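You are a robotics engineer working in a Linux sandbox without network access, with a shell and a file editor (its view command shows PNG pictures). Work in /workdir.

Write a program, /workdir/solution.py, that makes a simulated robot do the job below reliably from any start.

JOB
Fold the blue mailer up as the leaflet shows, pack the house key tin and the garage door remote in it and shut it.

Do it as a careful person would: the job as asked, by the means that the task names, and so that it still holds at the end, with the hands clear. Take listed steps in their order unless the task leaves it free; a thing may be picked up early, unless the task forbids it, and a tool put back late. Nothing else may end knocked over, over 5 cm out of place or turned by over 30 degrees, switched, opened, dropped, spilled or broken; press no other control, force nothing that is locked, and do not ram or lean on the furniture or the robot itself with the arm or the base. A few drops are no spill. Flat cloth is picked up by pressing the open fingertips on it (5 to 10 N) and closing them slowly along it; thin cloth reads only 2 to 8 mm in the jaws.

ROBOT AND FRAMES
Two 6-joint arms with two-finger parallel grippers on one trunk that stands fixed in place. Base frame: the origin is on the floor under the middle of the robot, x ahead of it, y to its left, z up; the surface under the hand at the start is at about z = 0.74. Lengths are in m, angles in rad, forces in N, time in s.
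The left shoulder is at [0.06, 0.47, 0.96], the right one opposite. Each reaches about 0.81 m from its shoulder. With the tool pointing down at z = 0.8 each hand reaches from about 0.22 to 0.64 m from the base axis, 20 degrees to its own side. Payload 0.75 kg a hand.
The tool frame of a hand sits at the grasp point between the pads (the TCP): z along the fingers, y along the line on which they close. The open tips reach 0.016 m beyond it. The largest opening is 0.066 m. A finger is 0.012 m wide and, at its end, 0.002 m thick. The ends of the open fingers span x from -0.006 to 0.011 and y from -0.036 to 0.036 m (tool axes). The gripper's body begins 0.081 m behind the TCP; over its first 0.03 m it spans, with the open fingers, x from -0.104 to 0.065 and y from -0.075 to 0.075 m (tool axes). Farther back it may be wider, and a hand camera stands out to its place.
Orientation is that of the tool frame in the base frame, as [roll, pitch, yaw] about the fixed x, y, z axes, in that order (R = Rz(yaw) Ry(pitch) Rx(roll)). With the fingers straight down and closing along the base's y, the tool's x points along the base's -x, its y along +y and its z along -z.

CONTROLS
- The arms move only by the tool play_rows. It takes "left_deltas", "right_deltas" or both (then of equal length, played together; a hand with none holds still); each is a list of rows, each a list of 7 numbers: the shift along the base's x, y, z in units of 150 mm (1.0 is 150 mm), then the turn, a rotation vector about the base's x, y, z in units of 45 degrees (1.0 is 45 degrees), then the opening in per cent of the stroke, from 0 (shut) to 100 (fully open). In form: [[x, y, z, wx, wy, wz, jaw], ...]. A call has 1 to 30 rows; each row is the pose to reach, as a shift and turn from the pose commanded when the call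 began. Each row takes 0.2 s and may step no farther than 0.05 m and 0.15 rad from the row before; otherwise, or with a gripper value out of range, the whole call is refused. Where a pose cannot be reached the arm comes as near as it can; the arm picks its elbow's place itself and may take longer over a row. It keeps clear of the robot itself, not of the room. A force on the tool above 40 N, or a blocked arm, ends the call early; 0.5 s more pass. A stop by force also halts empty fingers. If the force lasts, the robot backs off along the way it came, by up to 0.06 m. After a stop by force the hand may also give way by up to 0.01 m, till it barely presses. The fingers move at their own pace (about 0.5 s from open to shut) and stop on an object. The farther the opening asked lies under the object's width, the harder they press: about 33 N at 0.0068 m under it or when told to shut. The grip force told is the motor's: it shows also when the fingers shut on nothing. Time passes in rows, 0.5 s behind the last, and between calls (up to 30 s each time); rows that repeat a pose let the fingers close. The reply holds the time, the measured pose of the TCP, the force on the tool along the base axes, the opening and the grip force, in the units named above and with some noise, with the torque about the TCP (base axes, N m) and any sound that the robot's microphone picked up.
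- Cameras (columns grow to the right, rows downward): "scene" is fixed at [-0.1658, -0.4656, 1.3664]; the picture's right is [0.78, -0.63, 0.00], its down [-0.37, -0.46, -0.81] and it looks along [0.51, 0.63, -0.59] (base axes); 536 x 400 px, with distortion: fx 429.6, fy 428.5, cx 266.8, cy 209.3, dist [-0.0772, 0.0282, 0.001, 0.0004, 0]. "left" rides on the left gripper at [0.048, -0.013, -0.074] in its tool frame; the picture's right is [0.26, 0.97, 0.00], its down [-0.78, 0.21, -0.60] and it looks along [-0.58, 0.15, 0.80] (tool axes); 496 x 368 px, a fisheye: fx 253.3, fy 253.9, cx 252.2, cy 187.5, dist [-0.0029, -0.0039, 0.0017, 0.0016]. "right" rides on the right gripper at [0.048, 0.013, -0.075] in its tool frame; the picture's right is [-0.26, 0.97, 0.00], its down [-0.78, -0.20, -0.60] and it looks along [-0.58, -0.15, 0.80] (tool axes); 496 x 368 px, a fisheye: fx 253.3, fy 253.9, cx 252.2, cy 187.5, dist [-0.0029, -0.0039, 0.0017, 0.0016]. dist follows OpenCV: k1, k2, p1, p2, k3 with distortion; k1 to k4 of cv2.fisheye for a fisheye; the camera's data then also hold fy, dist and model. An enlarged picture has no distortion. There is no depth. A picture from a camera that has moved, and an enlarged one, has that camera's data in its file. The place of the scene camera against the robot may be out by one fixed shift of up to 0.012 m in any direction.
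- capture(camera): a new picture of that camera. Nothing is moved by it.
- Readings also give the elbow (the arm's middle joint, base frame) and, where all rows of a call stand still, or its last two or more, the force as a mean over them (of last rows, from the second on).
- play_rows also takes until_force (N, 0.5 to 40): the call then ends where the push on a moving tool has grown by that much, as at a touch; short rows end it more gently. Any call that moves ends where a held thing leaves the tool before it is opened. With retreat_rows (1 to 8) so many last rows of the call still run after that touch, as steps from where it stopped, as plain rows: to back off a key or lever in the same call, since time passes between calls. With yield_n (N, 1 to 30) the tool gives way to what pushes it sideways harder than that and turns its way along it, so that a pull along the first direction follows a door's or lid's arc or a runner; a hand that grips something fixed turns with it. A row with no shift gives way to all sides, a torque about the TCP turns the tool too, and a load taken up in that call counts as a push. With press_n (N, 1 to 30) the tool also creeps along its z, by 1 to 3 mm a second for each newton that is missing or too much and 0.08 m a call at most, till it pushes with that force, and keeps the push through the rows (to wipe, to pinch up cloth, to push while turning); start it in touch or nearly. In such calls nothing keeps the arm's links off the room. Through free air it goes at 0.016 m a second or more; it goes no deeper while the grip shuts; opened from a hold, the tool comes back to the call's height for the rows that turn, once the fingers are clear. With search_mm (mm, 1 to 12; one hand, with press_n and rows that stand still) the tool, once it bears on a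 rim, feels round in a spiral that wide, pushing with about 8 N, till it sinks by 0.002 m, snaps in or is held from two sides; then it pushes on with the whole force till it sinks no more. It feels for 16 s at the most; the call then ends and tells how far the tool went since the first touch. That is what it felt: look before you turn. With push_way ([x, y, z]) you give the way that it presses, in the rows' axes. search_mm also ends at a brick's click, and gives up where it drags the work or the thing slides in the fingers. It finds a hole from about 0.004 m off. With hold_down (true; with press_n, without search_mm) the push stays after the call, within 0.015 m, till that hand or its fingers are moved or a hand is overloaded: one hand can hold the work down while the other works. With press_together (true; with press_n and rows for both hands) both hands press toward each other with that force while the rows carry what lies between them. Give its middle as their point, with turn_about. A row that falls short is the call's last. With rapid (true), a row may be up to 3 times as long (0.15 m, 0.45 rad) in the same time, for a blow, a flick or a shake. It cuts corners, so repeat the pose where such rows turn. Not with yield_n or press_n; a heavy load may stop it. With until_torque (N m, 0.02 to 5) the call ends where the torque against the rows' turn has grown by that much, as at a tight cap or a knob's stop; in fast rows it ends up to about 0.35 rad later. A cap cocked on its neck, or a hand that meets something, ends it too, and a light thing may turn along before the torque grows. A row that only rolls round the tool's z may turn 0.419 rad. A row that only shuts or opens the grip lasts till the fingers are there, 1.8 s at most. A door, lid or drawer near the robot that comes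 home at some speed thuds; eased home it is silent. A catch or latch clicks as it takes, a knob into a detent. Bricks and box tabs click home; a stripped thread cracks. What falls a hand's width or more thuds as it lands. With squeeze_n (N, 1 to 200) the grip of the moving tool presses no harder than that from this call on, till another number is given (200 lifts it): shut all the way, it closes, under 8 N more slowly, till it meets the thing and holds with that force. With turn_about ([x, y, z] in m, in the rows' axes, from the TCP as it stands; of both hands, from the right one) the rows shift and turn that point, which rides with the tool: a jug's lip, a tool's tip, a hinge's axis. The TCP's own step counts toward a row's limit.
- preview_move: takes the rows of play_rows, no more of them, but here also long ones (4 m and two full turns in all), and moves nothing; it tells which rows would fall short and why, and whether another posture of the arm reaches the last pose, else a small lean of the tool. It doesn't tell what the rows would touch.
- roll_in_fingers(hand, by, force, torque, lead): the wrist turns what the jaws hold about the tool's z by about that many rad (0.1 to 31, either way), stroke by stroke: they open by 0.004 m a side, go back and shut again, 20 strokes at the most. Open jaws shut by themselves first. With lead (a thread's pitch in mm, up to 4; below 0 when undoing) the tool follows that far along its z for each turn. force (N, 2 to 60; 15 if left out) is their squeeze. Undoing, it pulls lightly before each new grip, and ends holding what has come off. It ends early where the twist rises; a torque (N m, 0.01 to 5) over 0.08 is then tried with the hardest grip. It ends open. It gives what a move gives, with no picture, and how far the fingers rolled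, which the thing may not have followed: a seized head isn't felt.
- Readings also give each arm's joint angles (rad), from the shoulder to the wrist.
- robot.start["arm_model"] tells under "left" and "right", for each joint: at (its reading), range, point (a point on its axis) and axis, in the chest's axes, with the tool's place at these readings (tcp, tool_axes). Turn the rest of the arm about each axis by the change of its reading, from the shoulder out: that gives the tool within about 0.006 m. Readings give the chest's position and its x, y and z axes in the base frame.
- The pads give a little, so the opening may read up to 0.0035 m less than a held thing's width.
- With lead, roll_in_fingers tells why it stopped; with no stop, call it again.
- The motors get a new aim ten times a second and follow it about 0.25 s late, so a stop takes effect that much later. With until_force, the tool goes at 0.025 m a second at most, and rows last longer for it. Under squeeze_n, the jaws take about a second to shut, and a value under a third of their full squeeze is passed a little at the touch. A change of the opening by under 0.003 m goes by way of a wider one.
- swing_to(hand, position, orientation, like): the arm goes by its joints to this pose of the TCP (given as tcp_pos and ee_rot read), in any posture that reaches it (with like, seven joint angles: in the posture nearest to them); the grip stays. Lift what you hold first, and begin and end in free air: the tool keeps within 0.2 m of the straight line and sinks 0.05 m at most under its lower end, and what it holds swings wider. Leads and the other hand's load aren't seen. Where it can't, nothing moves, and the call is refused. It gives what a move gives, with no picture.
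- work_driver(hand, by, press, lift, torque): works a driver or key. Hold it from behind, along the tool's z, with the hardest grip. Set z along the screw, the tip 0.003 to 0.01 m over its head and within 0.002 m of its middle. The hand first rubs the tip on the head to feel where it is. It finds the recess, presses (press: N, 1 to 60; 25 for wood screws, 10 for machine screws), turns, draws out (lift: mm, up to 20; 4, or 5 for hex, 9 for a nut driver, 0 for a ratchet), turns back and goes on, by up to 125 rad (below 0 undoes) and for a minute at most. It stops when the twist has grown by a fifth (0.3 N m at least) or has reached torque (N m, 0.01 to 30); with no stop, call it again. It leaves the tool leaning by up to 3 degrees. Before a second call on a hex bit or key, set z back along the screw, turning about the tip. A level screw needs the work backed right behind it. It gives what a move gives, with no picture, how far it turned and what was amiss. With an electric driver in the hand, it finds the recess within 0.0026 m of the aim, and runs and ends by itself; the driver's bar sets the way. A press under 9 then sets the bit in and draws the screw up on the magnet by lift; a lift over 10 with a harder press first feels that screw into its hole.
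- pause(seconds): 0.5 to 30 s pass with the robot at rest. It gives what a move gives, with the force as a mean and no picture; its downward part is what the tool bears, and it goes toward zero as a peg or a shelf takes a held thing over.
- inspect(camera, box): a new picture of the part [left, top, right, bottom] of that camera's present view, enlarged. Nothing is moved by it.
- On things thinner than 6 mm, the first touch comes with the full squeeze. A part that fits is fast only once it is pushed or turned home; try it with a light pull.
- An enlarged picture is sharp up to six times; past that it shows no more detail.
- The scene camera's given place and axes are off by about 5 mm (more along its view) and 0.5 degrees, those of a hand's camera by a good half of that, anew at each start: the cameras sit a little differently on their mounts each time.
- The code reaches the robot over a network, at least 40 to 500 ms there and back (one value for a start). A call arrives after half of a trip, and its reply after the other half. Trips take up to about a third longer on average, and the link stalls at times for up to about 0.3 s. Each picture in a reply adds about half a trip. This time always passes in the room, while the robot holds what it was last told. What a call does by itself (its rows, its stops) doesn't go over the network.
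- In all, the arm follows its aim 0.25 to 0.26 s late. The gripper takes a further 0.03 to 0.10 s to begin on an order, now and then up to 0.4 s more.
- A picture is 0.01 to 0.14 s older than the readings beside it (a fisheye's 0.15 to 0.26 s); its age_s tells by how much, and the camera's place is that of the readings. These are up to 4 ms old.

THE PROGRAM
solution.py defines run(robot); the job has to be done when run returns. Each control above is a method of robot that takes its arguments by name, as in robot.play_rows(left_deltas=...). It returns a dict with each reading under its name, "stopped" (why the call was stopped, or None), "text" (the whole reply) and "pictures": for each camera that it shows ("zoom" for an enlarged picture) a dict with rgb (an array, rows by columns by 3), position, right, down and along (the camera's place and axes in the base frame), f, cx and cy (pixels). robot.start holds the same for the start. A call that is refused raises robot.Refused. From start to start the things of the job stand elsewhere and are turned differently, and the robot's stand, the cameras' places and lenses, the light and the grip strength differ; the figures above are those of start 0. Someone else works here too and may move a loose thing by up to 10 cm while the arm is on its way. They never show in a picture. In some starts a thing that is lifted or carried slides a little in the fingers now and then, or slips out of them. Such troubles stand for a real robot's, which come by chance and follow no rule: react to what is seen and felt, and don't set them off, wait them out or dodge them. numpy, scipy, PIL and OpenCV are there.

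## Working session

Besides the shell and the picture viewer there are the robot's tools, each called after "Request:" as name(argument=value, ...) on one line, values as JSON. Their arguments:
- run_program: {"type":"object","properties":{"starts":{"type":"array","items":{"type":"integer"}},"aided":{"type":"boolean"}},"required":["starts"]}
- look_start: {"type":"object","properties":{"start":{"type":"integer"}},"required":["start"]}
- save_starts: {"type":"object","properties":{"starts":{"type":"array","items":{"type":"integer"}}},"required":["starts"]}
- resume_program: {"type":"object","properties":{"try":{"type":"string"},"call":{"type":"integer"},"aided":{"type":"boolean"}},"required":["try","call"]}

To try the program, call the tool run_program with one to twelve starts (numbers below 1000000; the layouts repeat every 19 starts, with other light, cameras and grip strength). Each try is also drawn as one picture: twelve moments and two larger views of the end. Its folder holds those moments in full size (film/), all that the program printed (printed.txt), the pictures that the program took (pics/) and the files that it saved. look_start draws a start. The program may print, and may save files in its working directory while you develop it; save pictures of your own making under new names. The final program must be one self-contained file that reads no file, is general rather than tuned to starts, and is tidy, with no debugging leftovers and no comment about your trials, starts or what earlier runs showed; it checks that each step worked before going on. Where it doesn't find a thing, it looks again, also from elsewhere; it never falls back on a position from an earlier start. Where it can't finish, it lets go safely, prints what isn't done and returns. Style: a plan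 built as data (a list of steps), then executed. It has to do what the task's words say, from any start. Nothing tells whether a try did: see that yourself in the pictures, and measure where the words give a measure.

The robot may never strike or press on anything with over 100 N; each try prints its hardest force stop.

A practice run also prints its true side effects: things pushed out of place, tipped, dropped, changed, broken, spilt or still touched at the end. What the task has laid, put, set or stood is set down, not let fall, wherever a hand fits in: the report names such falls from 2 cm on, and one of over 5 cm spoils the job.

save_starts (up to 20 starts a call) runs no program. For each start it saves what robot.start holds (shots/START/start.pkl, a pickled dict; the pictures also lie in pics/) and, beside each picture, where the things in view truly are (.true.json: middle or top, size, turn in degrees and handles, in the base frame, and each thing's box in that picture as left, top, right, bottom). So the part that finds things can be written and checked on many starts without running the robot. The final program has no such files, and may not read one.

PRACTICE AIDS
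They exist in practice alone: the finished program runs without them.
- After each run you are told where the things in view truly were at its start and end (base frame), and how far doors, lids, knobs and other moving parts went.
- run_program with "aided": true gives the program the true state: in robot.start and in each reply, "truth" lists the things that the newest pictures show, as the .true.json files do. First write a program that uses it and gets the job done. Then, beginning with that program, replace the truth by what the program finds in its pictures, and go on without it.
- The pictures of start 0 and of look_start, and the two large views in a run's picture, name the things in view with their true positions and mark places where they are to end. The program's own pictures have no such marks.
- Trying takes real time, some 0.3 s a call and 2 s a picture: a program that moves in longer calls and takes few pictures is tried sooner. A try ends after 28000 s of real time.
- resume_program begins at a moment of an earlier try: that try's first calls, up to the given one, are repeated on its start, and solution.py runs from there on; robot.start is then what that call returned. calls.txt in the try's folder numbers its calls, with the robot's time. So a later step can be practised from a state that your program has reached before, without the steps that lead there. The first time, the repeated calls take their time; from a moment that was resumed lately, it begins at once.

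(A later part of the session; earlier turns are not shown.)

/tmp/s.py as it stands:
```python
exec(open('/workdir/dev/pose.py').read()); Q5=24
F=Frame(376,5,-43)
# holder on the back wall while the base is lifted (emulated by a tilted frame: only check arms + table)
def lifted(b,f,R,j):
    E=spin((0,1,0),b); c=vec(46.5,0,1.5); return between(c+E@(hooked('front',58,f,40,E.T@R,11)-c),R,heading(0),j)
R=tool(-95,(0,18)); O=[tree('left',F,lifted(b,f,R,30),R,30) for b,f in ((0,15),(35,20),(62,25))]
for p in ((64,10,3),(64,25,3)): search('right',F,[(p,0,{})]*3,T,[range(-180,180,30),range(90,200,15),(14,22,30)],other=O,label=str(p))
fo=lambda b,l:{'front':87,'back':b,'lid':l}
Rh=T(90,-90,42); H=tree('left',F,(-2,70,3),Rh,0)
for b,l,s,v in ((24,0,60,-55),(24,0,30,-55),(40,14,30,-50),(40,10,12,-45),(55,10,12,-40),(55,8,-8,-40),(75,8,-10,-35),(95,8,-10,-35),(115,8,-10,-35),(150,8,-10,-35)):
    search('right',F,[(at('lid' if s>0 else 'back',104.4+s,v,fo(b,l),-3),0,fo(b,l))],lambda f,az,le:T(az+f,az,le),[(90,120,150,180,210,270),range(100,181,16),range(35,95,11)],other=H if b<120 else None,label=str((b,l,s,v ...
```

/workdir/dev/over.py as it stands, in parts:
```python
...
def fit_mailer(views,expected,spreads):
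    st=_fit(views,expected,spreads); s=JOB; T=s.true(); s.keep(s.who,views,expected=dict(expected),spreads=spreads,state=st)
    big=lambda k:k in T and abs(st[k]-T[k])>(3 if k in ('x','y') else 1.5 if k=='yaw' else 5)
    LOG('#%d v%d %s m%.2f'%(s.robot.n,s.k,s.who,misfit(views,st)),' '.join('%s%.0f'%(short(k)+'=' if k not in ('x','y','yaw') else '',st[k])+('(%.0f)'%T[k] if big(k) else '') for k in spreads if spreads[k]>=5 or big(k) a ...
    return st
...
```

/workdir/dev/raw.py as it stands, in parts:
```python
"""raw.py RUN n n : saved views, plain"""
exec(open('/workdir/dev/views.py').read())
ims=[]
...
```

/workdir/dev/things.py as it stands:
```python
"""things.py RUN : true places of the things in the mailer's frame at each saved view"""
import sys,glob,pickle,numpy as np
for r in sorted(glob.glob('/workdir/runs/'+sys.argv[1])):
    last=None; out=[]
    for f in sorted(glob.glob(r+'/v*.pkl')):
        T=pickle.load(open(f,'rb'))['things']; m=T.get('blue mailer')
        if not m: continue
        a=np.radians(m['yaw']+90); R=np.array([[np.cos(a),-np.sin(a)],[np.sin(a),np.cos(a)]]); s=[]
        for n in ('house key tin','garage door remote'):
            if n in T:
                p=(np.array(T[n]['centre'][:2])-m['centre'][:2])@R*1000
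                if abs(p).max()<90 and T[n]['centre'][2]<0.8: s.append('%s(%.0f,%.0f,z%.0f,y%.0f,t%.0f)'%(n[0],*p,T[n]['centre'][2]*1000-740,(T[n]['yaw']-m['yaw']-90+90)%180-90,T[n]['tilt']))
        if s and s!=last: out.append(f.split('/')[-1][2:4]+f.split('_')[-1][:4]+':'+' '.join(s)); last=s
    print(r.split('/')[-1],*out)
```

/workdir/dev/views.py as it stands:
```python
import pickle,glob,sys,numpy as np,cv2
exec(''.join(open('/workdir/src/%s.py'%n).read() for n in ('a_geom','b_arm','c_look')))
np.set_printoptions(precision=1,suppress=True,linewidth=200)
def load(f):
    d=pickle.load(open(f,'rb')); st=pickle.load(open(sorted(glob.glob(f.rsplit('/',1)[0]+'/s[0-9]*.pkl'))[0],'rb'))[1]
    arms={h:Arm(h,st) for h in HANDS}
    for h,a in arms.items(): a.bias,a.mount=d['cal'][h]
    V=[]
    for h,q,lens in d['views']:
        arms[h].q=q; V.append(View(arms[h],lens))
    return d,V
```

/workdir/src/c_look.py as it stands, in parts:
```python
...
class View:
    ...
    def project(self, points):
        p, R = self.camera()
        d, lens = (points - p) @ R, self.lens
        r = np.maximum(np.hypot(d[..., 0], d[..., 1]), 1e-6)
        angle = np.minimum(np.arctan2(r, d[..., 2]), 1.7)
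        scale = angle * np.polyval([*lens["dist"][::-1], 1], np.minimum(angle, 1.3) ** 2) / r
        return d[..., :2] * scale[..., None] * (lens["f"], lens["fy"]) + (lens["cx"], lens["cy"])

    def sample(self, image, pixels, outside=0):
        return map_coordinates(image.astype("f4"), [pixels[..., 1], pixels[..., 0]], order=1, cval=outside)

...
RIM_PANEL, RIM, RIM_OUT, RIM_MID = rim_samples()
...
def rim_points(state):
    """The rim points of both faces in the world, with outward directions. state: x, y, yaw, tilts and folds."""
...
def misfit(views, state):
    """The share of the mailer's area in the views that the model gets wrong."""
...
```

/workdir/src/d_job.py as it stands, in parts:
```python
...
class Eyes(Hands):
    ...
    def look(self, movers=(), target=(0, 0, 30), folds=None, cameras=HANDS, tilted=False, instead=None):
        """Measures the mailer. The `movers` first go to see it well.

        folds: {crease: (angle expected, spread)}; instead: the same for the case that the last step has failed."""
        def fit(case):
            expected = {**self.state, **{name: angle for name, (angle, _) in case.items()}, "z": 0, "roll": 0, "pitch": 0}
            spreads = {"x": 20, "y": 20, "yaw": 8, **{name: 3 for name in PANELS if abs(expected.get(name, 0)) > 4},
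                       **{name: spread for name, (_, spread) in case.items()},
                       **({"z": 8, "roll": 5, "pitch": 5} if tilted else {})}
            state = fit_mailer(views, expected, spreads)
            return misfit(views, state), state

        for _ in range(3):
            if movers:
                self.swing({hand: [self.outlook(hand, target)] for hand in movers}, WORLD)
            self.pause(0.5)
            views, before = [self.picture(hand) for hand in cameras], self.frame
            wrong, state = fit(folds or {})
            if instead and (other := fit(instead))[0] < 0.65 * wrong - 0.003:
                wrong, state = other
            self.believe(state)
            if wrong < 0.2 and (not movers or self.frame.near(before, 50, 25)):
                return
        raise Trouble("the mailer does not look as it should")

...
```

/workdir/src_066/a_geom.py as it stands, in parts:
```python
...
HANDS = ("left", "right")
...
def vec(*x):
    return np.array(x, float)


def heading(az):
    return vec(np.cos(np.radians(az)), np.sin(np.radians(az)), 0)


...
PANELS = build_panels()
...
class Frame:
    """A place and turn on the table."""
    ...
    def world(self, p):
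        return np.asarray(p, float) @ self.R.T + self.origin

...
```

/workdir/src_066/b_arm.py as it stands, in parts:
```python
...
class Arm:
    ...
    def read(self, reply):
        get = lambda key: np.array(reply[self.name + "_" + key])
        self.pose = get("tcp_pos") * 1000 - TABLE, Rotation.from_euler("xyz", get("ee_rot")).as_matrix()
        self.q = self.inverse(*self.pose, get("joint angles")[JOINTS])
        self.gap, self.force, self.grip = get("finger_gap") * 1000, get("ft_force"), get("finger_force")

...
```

View /workdir/pics/m0.png

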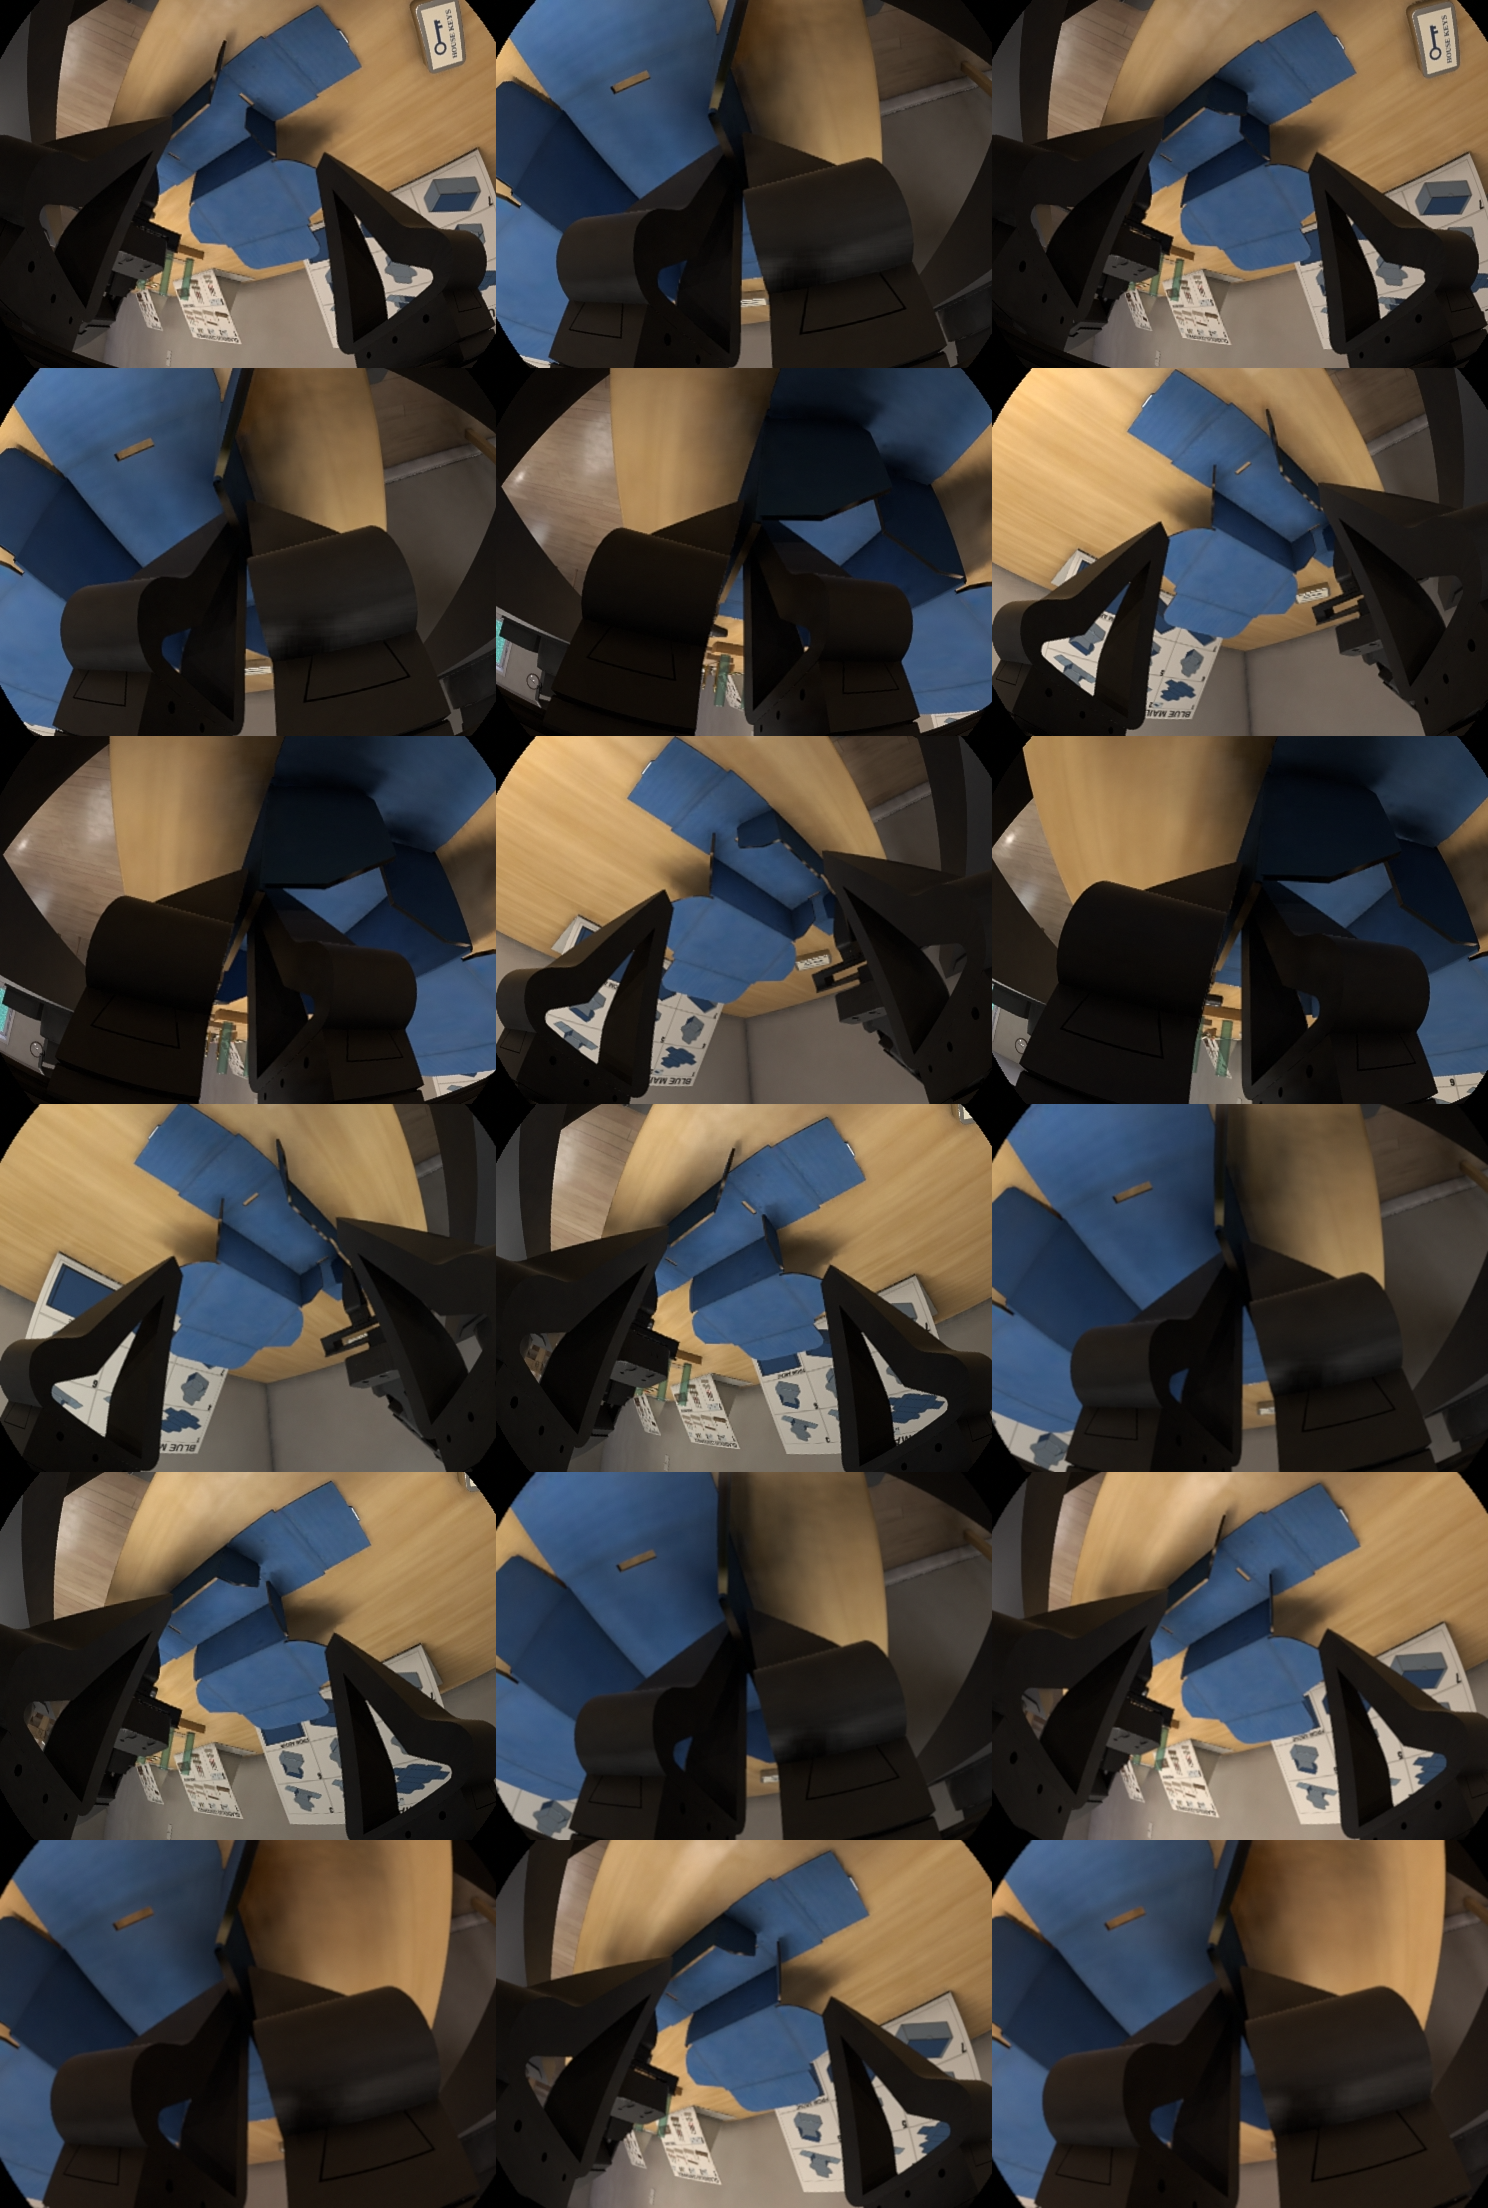

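```bash
cd /workdir; cat > dev/pa.py <<'E'
exec(open('/workdir/dev/views.py').read())
def contrast(view,state,name):
    """How much darker the panel is than what lies just outside its free edges"""
    own=RIM_PANEL==list(PANELS).index(name)
    _,point,az,_=PANELS[name]
    own&=(RIM-vec(*point,0))@heading(az)>10
    points=rim_points(state)[0]
    px=view.project(points[:,RIM_PANEL==list(PANELS).index(name)]).reshape(-1,2).astype('f4')
    hull=cv2.convexHull(px)[:,0]
    mask=np.zeros(view.blue.shape,'u1'); cv2.fillPoly(mask,[(hull*16).round().astype('i4')],1,shift=4)
    far=np.zeros_like(mask); cv2.fillPoly(far,[(cv2.convexHull(view.project(points[:,own]).reshape(-1,2).astype('f4'))*16).round().astype('i4')],1,shift=4)
    k=np.ones((3,3),'u1'); far=cv2.dilate(far,k,iterations=3)>0
    out=(cv2.dilate(mask,k,iterations=3)>cv2.dilate(mask,k))&far
    ins=(mask>cv2.erode(mask,k,iterations=3))&far
    g=np.log(view.rgb.max(2)+10)
    return np.percentile(g[out],35)-np.percentile(g[ins],65)
for r in sorted(glob.glob('/workdir/runs/06[78]_start*')):
    out=[]; seen=set()
    for f in sorted(glob.glob(r+'/v*_fold_ear.pkl')):
        d,V=load(f); name=[k for k in d['spreads'] if 'ear' in k and d['expected'][k] in (100,75,95,70)]
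        name=[k for k in d['spreads'] if 'ear' in k and d['spreads'][k] in (4,15)]
        if not name or name[0] not in d['truth']: continue
        name=name[0]; v=[v for v in V if v.arm.name==name.split()[0]][0]
        A=np.arange(-60,140,4); S=np.array([contrast(v,{**d['state'],name:a},name) for a in A])
        b=S.argmax(); o=np.where(abs(A-A[b])>22,S,-9)
        out.append('%s %d/%.0f(%.2f,%.2f)'%(''.join(w[0] for w in name.split()[:2]),A[b],d['truth'][name],S[b],o.max()))
    print(r[-11:],*out)
E
time python3 dev/pa.py
```

```text
/067_start1
067_start11 lb 104/103(0.35,0.02) lf 80/77(0.25,-0.08)
067_start14
067_start16
/067_start2 lb 104/103(0.33,0.02) lf 88/79(0.23,-0.03) rb 112/104(0.10,0.02) rf 80/77(0.34,0.01)
/067_start4 lb 104/103(0.39,0.01) lf 72/77(0.34,-0.04) rb 108/103(0.08,-0.02) rf 80/78(0.26,-0.02)
/067_start7
/067_start9
/068_start1 lb 100/99(0.29,0.05) lf 76/74(0.28,-0.05) rb 52/51(0.17,0.01) rf 76/76(0.44,-0.00)
068_start11 lb 76/76(0.37,0.01) lf 80/74(0.48,-0.07) rb 100/99(0.27,0.01) rf 76/76(0.21,-0.02)
068_start14 lb 72/72(0.35,0.01) lf 76/73(0.42,-0.05) rb 104/99(0.16,-0.04) rf 76/77(0.31,-0.04)
068_start16 lb 56/53(0.15,0.03) lf 84/77(0.35,-0.06) rb 100/99(0.11,-0.04) rf 76/77(0.27,-0.02)
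/068_start2 lb 100/99(0.30,0.01) lf 84/77(0.28,-0.04) rb 52/51(0.14,-0.14) rf 80/77(0.45,0.04)
/068_start5 lb 100/99(0.30,-0.00) lf 76/76(0.24,-0.05) rb 56/53(0.18,-0.12) rf -36/-35(0.57,0.04)
/068_start7 lb 100/98(0.16,0.02) lf 76/74(0.23,-0.06) rb 100/98(0.19,0.01) rf 80/77(0.26,-0.04)
/068_start9 lb 100/98(0.24,0.04) lf 76/75(0.19,-0.06) rb 60/55(0.15,0.00) rf 76/75(0.36,-0.02)
real	0m45.831s
user	0m44.167s
sys	0m0.281s
```

```bash
cd /workdir; cat > dev/raw.py <<'E'
"""raw.py RUN n n [left|right] : saved views, plain"""
exec(open('/workdir/dev/views.py').read())
ims=[]; hs=[a for a in sys.argv if a in HANDS] or HANDS
for a in sys.argv[1:]:
    if 'start' in a: run=a; continue
    if a in HANDS: continue
    d,V=load(glob.glob('/workdir/runs/%s/v%03d_*.pkl'%(run,int(a)))[0])
    for v in V:
        if v.arm.name in hs:
            c=v.project(vec(d['state']['x'],d['state']['y'],50)) if 'state' in d else (248,184)
            ims.append(cv2.getRectSubPix(v.lens['rgb'][...,::-1].copy(),(300,260),tuple(map(float,c))))
c=min(4,len(ims))
ims+=[ims[0]*0]*(-len(ims)%c)
cv2.imwrite('/workdir/pics/m0.png',np.vstack([np.hstack(ims[i:i+c]) for i in range(0,len(ims),c)]))
E
grep -h "tuck m" runs/068_start1/dev.txt runs/068_start9/dev.txt; python3 dev/raw.py right 068_start7 57 59 068_start2 49 51 068_start11 51 53 068_start14 51 53
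```

```text
#392 v47 tuck m0.01 380 8(5) -10
#407 v48 tuck m0.02 382 7 -7 flap=102(79)
#407 v49 tuck m0.02 382 7 -7 flap=118(79)
#428 v50 tuck m0.02 381 10 -7 lid=112(100) flap=90(76) RW=97(116)
#408 v51 tuck m0.03 388 1 -11 RW=95(103)
#423 v52 tuck m0.02 392 -2 -8 flap=102(78) RW=95(103)
#423 v53 tuck m0.02 393 -2 -8 flap=135(78) RW=95(103)
#444 v54 tuck m0.03 388 1 -8 lid=112(100) flap=90(76) RW=95(117)
```

View /workdir/pics/m0.png

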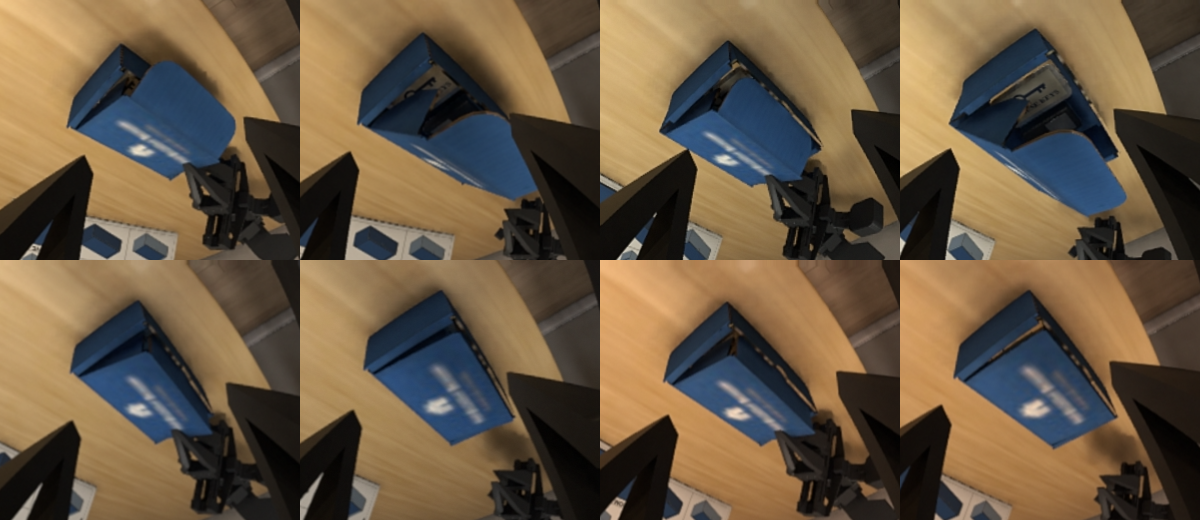

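```bash
cd /workdir; python3 -c "
import cv2
a=cv2.imread('runs/068_start11/film.png'); print(a.shape)
h=a.shape[0]; cv2.imwrite('pics/m0.png',a[int(h*0.58):])
"; cat shots/0/pics/000_scene.true.json 2>/dev/null | python3 -c "
import sys,json
d=json.load(sys.stdin)
for t in (d if isinstance(d,list) else d.get('things',d)):
    if 'mailer' not in t['name'] or t['name']=='blue mailer' or 'lid' in t['name'] or 'flap' in t['name']: print({k:v for k,v in t.items() if k!='box'})
" | cut -c1-330
```

```text
(1000, 1280, 3)
{'name': 'blue mailer', 'centre': [0.341, 0.083, 0.741], 'size': [0.166, 0.093, 0.003], 'yaw': -110.0, 'tilt': 0, 'foot_top_z': [0.74, 0.743]}
{'name': 'house key tin', 'centre': [0.435, 0.4, 0.748], 'size': [0.082, 0.05, 0.016], 'yaw': -69.0, 'tilt': 0, 'foot_top_z': [0.74, 0.756]}
{'name': 'garage door remote', 'centre': [0.293, -0.23, 0.748], 'size': [0.072, 0.044, 0.016], 'yaw': 130.0, 'tilt': 0, 'foot_top_z': [0.74, 0.756]}
{'name': 'blue mailer left lid wing', 'centre': [0.513, 0.12, 0.741], 'handles': [[0.528, 0.136, 0.741]], 'moves': 'turns', 'axis': [0.94, -0.33, 0.0], 'pivot': [0.504, 0.101, 0.741], 'now': 0.0, 'shut_open': [90.0, 0.0]}
{'name': 'blue mailer right lid wing', 'centre': [0.451, -0.055, 0.741], 'handles': [[0.452, -0.077, 0.741]], 'moves': 'turns', 'axis': [-0.94, 0.33, 0.0], 'pivot': [0.456, -0.035, 0.741], 'now': 0.0, 'shut_open': [90.0, 0.0]}
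```

View /workdir/pics/m0.png

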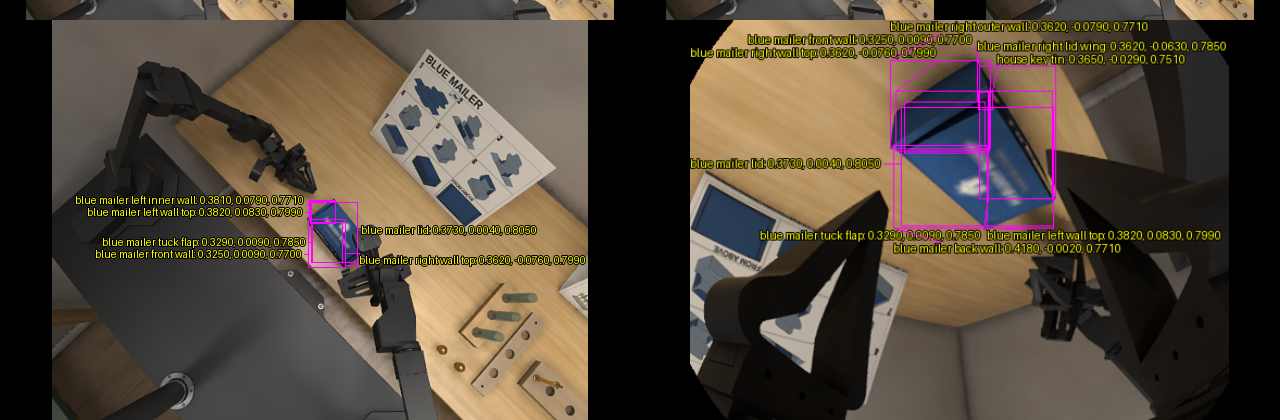

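```bash
cd /workdir
cat > dev/fe.py <<'E'
exec(open('/workdir/dev/views.py').read())
def edge_share(view,state):
    line=Frame(state['x'],state['y'],state['yaw']).world([(-46.5,v,59.5) for v in range(-62,-12,2)])
    px=view.project(line)
    brown=cv2.dilate(-view.tint,np.ones((7,7),'u1'))
    return np.median(view.sample(brown,px)), (view.sample(brown,px)>0).mean()
for r in sorted(glob.glob('/workdir/runs/06[78]_start*')):
    out=[]
    for f in sorted(glob.glob(r+'/v*_tuck.pkl')):
        d,V=load(f)
        if 'flap' not in d['spreads']: continue
        v=[v for v in V if v.arm.name=='right'][0]; T=d['truth']
        out.append('flap %.0f/%.0f slope %.0f m%.3f e%.0f %.2f;'%(d['state']['flap'],T.get('flap',0),T.get('lid',0)+T.get('back',0),misfit(V,d['state']),*edge_share(v,d['state'])))
    fs=sorted(glob.glob(r+'/v*.pkl'))
    for a,f in zip(fs,fs[1:]):
        if f.endswith('held.pkl') and a.endswith('pack.pkl'):
            d0,_=load(a); d,V=load(f); st=fit_mailer(V,d0['state'],d0['spreads'])
            out.append('held %s m%.2f'%(vec(*[st[k]-d0['state'][k] for k in ('x','y','yaw')]),misfit(V,st)))
    if out: print(r[-11:],*out)
E
python3 dev/fe.py; cat dev/dry.py | head -70
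```

```text
/067_start4 flap 79/104 slope 150 m0.028 e-24 0.00; flap 79/65 slope 137 m0.024 e3 0.64; flap 72/102 slope 152 m0.013 e-26 0.00; flap 71/68 slope 137 m0.010 e12 0.60; flap 78/102 slope 153 m0.011 e-28 0.00; flap 78/68 slope 126 m0.013 e33 0.84; flap 53/55 slope 145 m0.004 e-5 0.12; flap 53/56 slope 129 m0.005 e26 0.72; flap 51/55 slope 149 m0.004 e-46 0.00; flap 52/56 slope 132 m0.006 e24 0.84; flap 82/55 slope 149 m0.022 e-42 0.00; flap 82/64 slope 144 m0.014 e-24 0.16; flap 27/69 slope 19 m0.019 e44 0.92; flap 27/68 slope 107 m0.008 e45 1.00; held [-1.8 -1.4  0.2] m0.10 held [-1.  -1.6  0. ] m0.00
/068_start1 flap 102/79 slope 158 m0.024 e34 0.96; flap 118/79 slope 158 m0.024 e34 0.96; flap 90/76 slope 171 m0.021 e35 0.96; held [-2.8 -0.8  0.1] m0.16 held [-1.1 -0.9  0.2] m0.01
068_start11 flap 102/105 slope 157 m0.017 e20 0.88; flap 120/105 slope 157 m0.017 e20 0.88; flap 90/97 slope 173 m0.010 e23 0.88; held [-1.5 -0.8  0.1] m0.18 held [-1.2 -0.1  0.1] m0.00
068_start14 flap 102/106 slope 157 m0.049 e28 1.00; flap 122/106 slope 157 m0.043 e29 1.00; flap 90/95 slope 175 m0.084 e32 1.00; held [-1.7 -1.4  0.1] m0.22 held [0.7 0.6 0.2] m0.01
/068_start2 flap 102/72 slope 155 m0.017 e-12 0.16; flap 81/72 slope 155 m0.016 e-16 0.16; flap 90/42 slope 130 m0.077 e11 0.76; held [66.   8.9 40.2] m0.26 held [ 8.1 -2.5 -3.3] m0.06
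/068_start7 flap 102/49 slope 160 m0.053 e-41 0.16; flap 75/49 slope 160 m0.084 e-41 0.20; flap 90/38 slope 136 m0.040 e15 1.00; held [-1.7 -1.4 -0.1] m0.21 held [-1.2 -0.1  0. ] m0.00
/068_start9 flap 102/78 slope 158 m0.020 e30 0.88; flap 135/78 slope 158 m0.020 e27 0.84; flap 90/76 slope 171 m0.031 e49 1.00; held [50.6  1.  20.6] m0.28 held [ 1.5 -0.4  0.3] m0.02
"""dry run of solution.py with ideal arms; reports clearances"""
import sys,pickle,numpy as np,os,runpy
from scipy.spatial import cKDTree
from scipy.spatial.transform import Rotation as Rot
import cv2
M={}; exec(compile(open('/workdir/solution.py').read(),'solution.py','exec'),M); os.makedirs('/tmp/dry',exist_ok=True); os.chdir('/tmp/dry')
def loft(levels,step=4):
    P=[]
    for (d0,*a),(d1,*b) in zip(levels,levels[1:]):
        for k in np.linspace(0,1,int((d1-d0)/step)+2):
            x0,x1,y0,y1=np.array(a)*(1-k)+np.array(b)*k; d=d0+(d1-d0)*k
            xs=np.linspace(x0,x1,int((x1-x0)/step)+2); ys=np.linspace(y0,y1,int((y1-y0)/step)+2)
            if (d==levels[0][0] or d==levels[-1][0]): P+=[(x,y,-d) for x in xs for y in ys]
            else: P+=[(x,y,-d) for x in xs for y in (y0,y1)]+[(x,y,-d) for x in (x0,x1) for y in ys]
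    return np.array(P)
def bx(d0,d1,*a): return loft([(d0,*a),(d1,*a)],7)
FING=loft([(0,-6,6,0,2),(50,-23,21,4.5,22.5),(66,-29,26,6,26),(77,-27,24,7,26),(88,-20,20,7,26)])
def parts(h,jaw):
    fy=-13 if h=='left' else 13
    return {'finger':np.r_[FING+[0,jaw/2,0],(FING+[0,jaw/2,0])*[1,-1,1]],**BODY,'cube':CUBE+[0,fy,0]}
BODY={'bar':np.r_[bx(88,118,-21,21,-76,76),bx(100,120,-37,28,-35,35)],'d405':np.r_[bx(111,155,-117,-68,-24,24),bx(128,150,-68,-40,-12,12)],'wrist':np.r_[bx(100,150,-40,14,-18,18),bx(150,225,-31,31,-31,31)]}
CUBE=np.r_[bx(87,110,40,62,-11,11),bx(98,106,20,40,-4,4)]
def cloud(arm,q,jaw):
    p,R=arm.tip(q); C={k:v@R.T+p for k,v in parts(arm.name,jaw).items()}
    _,_,A,P=arm.chain(q+arm.bias); w=p-R[:,2]*200; e=P[2]; ax=A[3]*np.sign(A[3]@(w-e)); L=(w-e)@ax
    n=np.cross(ax,[0,0,1]); n/=np.linalg.norm(n); m=np.cross(ax,n)
    C['forearm']=np.array([w-ax*s+32*(n*np.cos(t)+m*np.sin(t)) for s in np.arange(0,L,12) for t in np.arange(0,6.28,0.52)])
    return C
def pdist(P,name,pose):
    R,t=pose; Q=(P-t)@R; dz=abs(Q[:,2]-1.5)-1.5; poly=np.array(M['PANELS'][name][3],float)
    near=(dz<12)&(Q[:,:2]>poly.min(0)-12).all(1)&(Q[:,:2]<poly.max(0)+12).all(1)
    if not near.any(): return 99
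    Q=Q[near]; dz=dz[near]; c=poly.astype('f4')
    e=np.array([max(0,-cv2.pointPolygonTest(c,(float(x),float(y)),True)) for x,y in Q[:,:2]])
    return np.where(e>0,np.hypot(e,np.maximum(dz,0)),dz).min()
def clearances(g,Q,J,hands):
    C={h:cloud(g.arms[h],Q[h],J[h]) for h in Q}; out={}; poses=M['panel_poses'](g.state)
    for h in hands:
        for k,P in C[h].items():
            if k!='finger': out[h[0]+'.'+k+'/table']=P[:,2].min()
            out[h[0]+'.'+k+'/stand']=np.hypot(np.maximum(P[:,0]-180,0),np.maximum(P[:,2]-117,0)).min()-8
            out[h[0]+'.'+k+'/leaflet']=np.hypot(np.maximum((650+P[:,2]*0.35-P[:,0])*0.94,0),np.maximum(abs(P[:,1]-110)-230,0)).min()-8
            out[h[0]+'.'+k+'/vases']=min(np.linalg.norm(np.maximum([1,-1,1]*(P-c),0)[:,[0]]*0+np.maximum(np.c_[c[0]-P[:,0],P[:,1]-c[1],P[:,2]-c[2]],0),axis=1).min() for c in (np.array([378,-435,155]),np.array([275,-400,50])))-10
            L=g.frame.local(P); r=getattr(g,'roll',0); c=np.array([0,-np.sign(r)*121,0]); L=(L-c)@M['spin']((1,0,0),r)+c
            if L[:,2].min()<215 and k!='finger' and 'x' in g.state:
                for n in poses:
                    if k=='finger' and abs(poses[n][0][2,2]-1)<1e-3 and poses[n][1][2]<1 and not r: continue
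                    out[h[0]+'.'+k+'/'+n]=pdist(L,n,poses[n])+((4.6 if J[h]>4 or not getattr(g,'pinch',{}).get(h) else 9) if k=='finger' else 0)
    for k,P in C['left'].items():
        T=cKDTree(P)
        for m,S in C['right'].items(): out['l.%s/r.%s'%(k,m)]=min(99,T.query(S,distance_upper_bound=30)[0].min())-8
    return out
class Mock:
    dry=None
    class Refused(Exception): pass
    def __init__(s):
        s.start=pickle.load(open('/workdir/shots/11/start.pkl','rb')); s.r=dict(s.start,text='',stopped=None); s.t=0; s.q=None; s.n=0; s.place=eval(os.environ.get('PLACE','370,53,-7'))
    def play_rows(s,**k):
        g=s.dry; s.n+=1; s.r=dict(s.r); hs=[h for h in g.arms if h+'_deltas' in k]; n=len(k[hs[0]+'_deltas']); worst={}; s.t+=n*.2+.7
        if s.q is None: s.q={h:a.q.copy() for h,a in g.arms.items()}; s.aim={h:a.q.copy() for h,a in g.arms.items()}; s.j={h:66 for h in g.arms}
        P0={h:g.arms[h].forward(s.aim[h]) for h in hs}; qs={h:[] for h in hs}; last={h:np.zeros(6) for h in hs}
        for i in range(n):
            for h in hs:
                a=g.arms[h]; w=np.array(k[h+'_deltas'][i]); p=P0[h][0]+w[:3]*150; R=Rot.from_rotvec(w[3:6]*np.pi/4).as_matrix()@P0[h][1]
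                if np.linalg.norm(w[:3]-last[h][:3])*150>50 or (Rot.from_rotvec(w[3:6]*np.pi/4)*Rot.from_rotvec(last[h][3:6]*np.pi/4).inv()).magnitude()>.15: print('   ROW TOO LONG',h,i)
                last[h]=w; s.aim[h]=a.inverse(p,R,s.aim[h]); s.q[h]=np.clip(s.q[h],s.aim[h]-M['PLAY'],s.aim[h]+M['PLAY']); s.j[h]=w[6]*.66; qs[h].append(np.degrees(s.q[h]))
            if s.n>=SKIP and (i%2==0 or i==n-1):
                for key,v in clearances(g,s.q,s.j,hs).items():
                    if v<worst.get(key,(99,))[0]: worst[key]=(v,i+1)
        note=''
```

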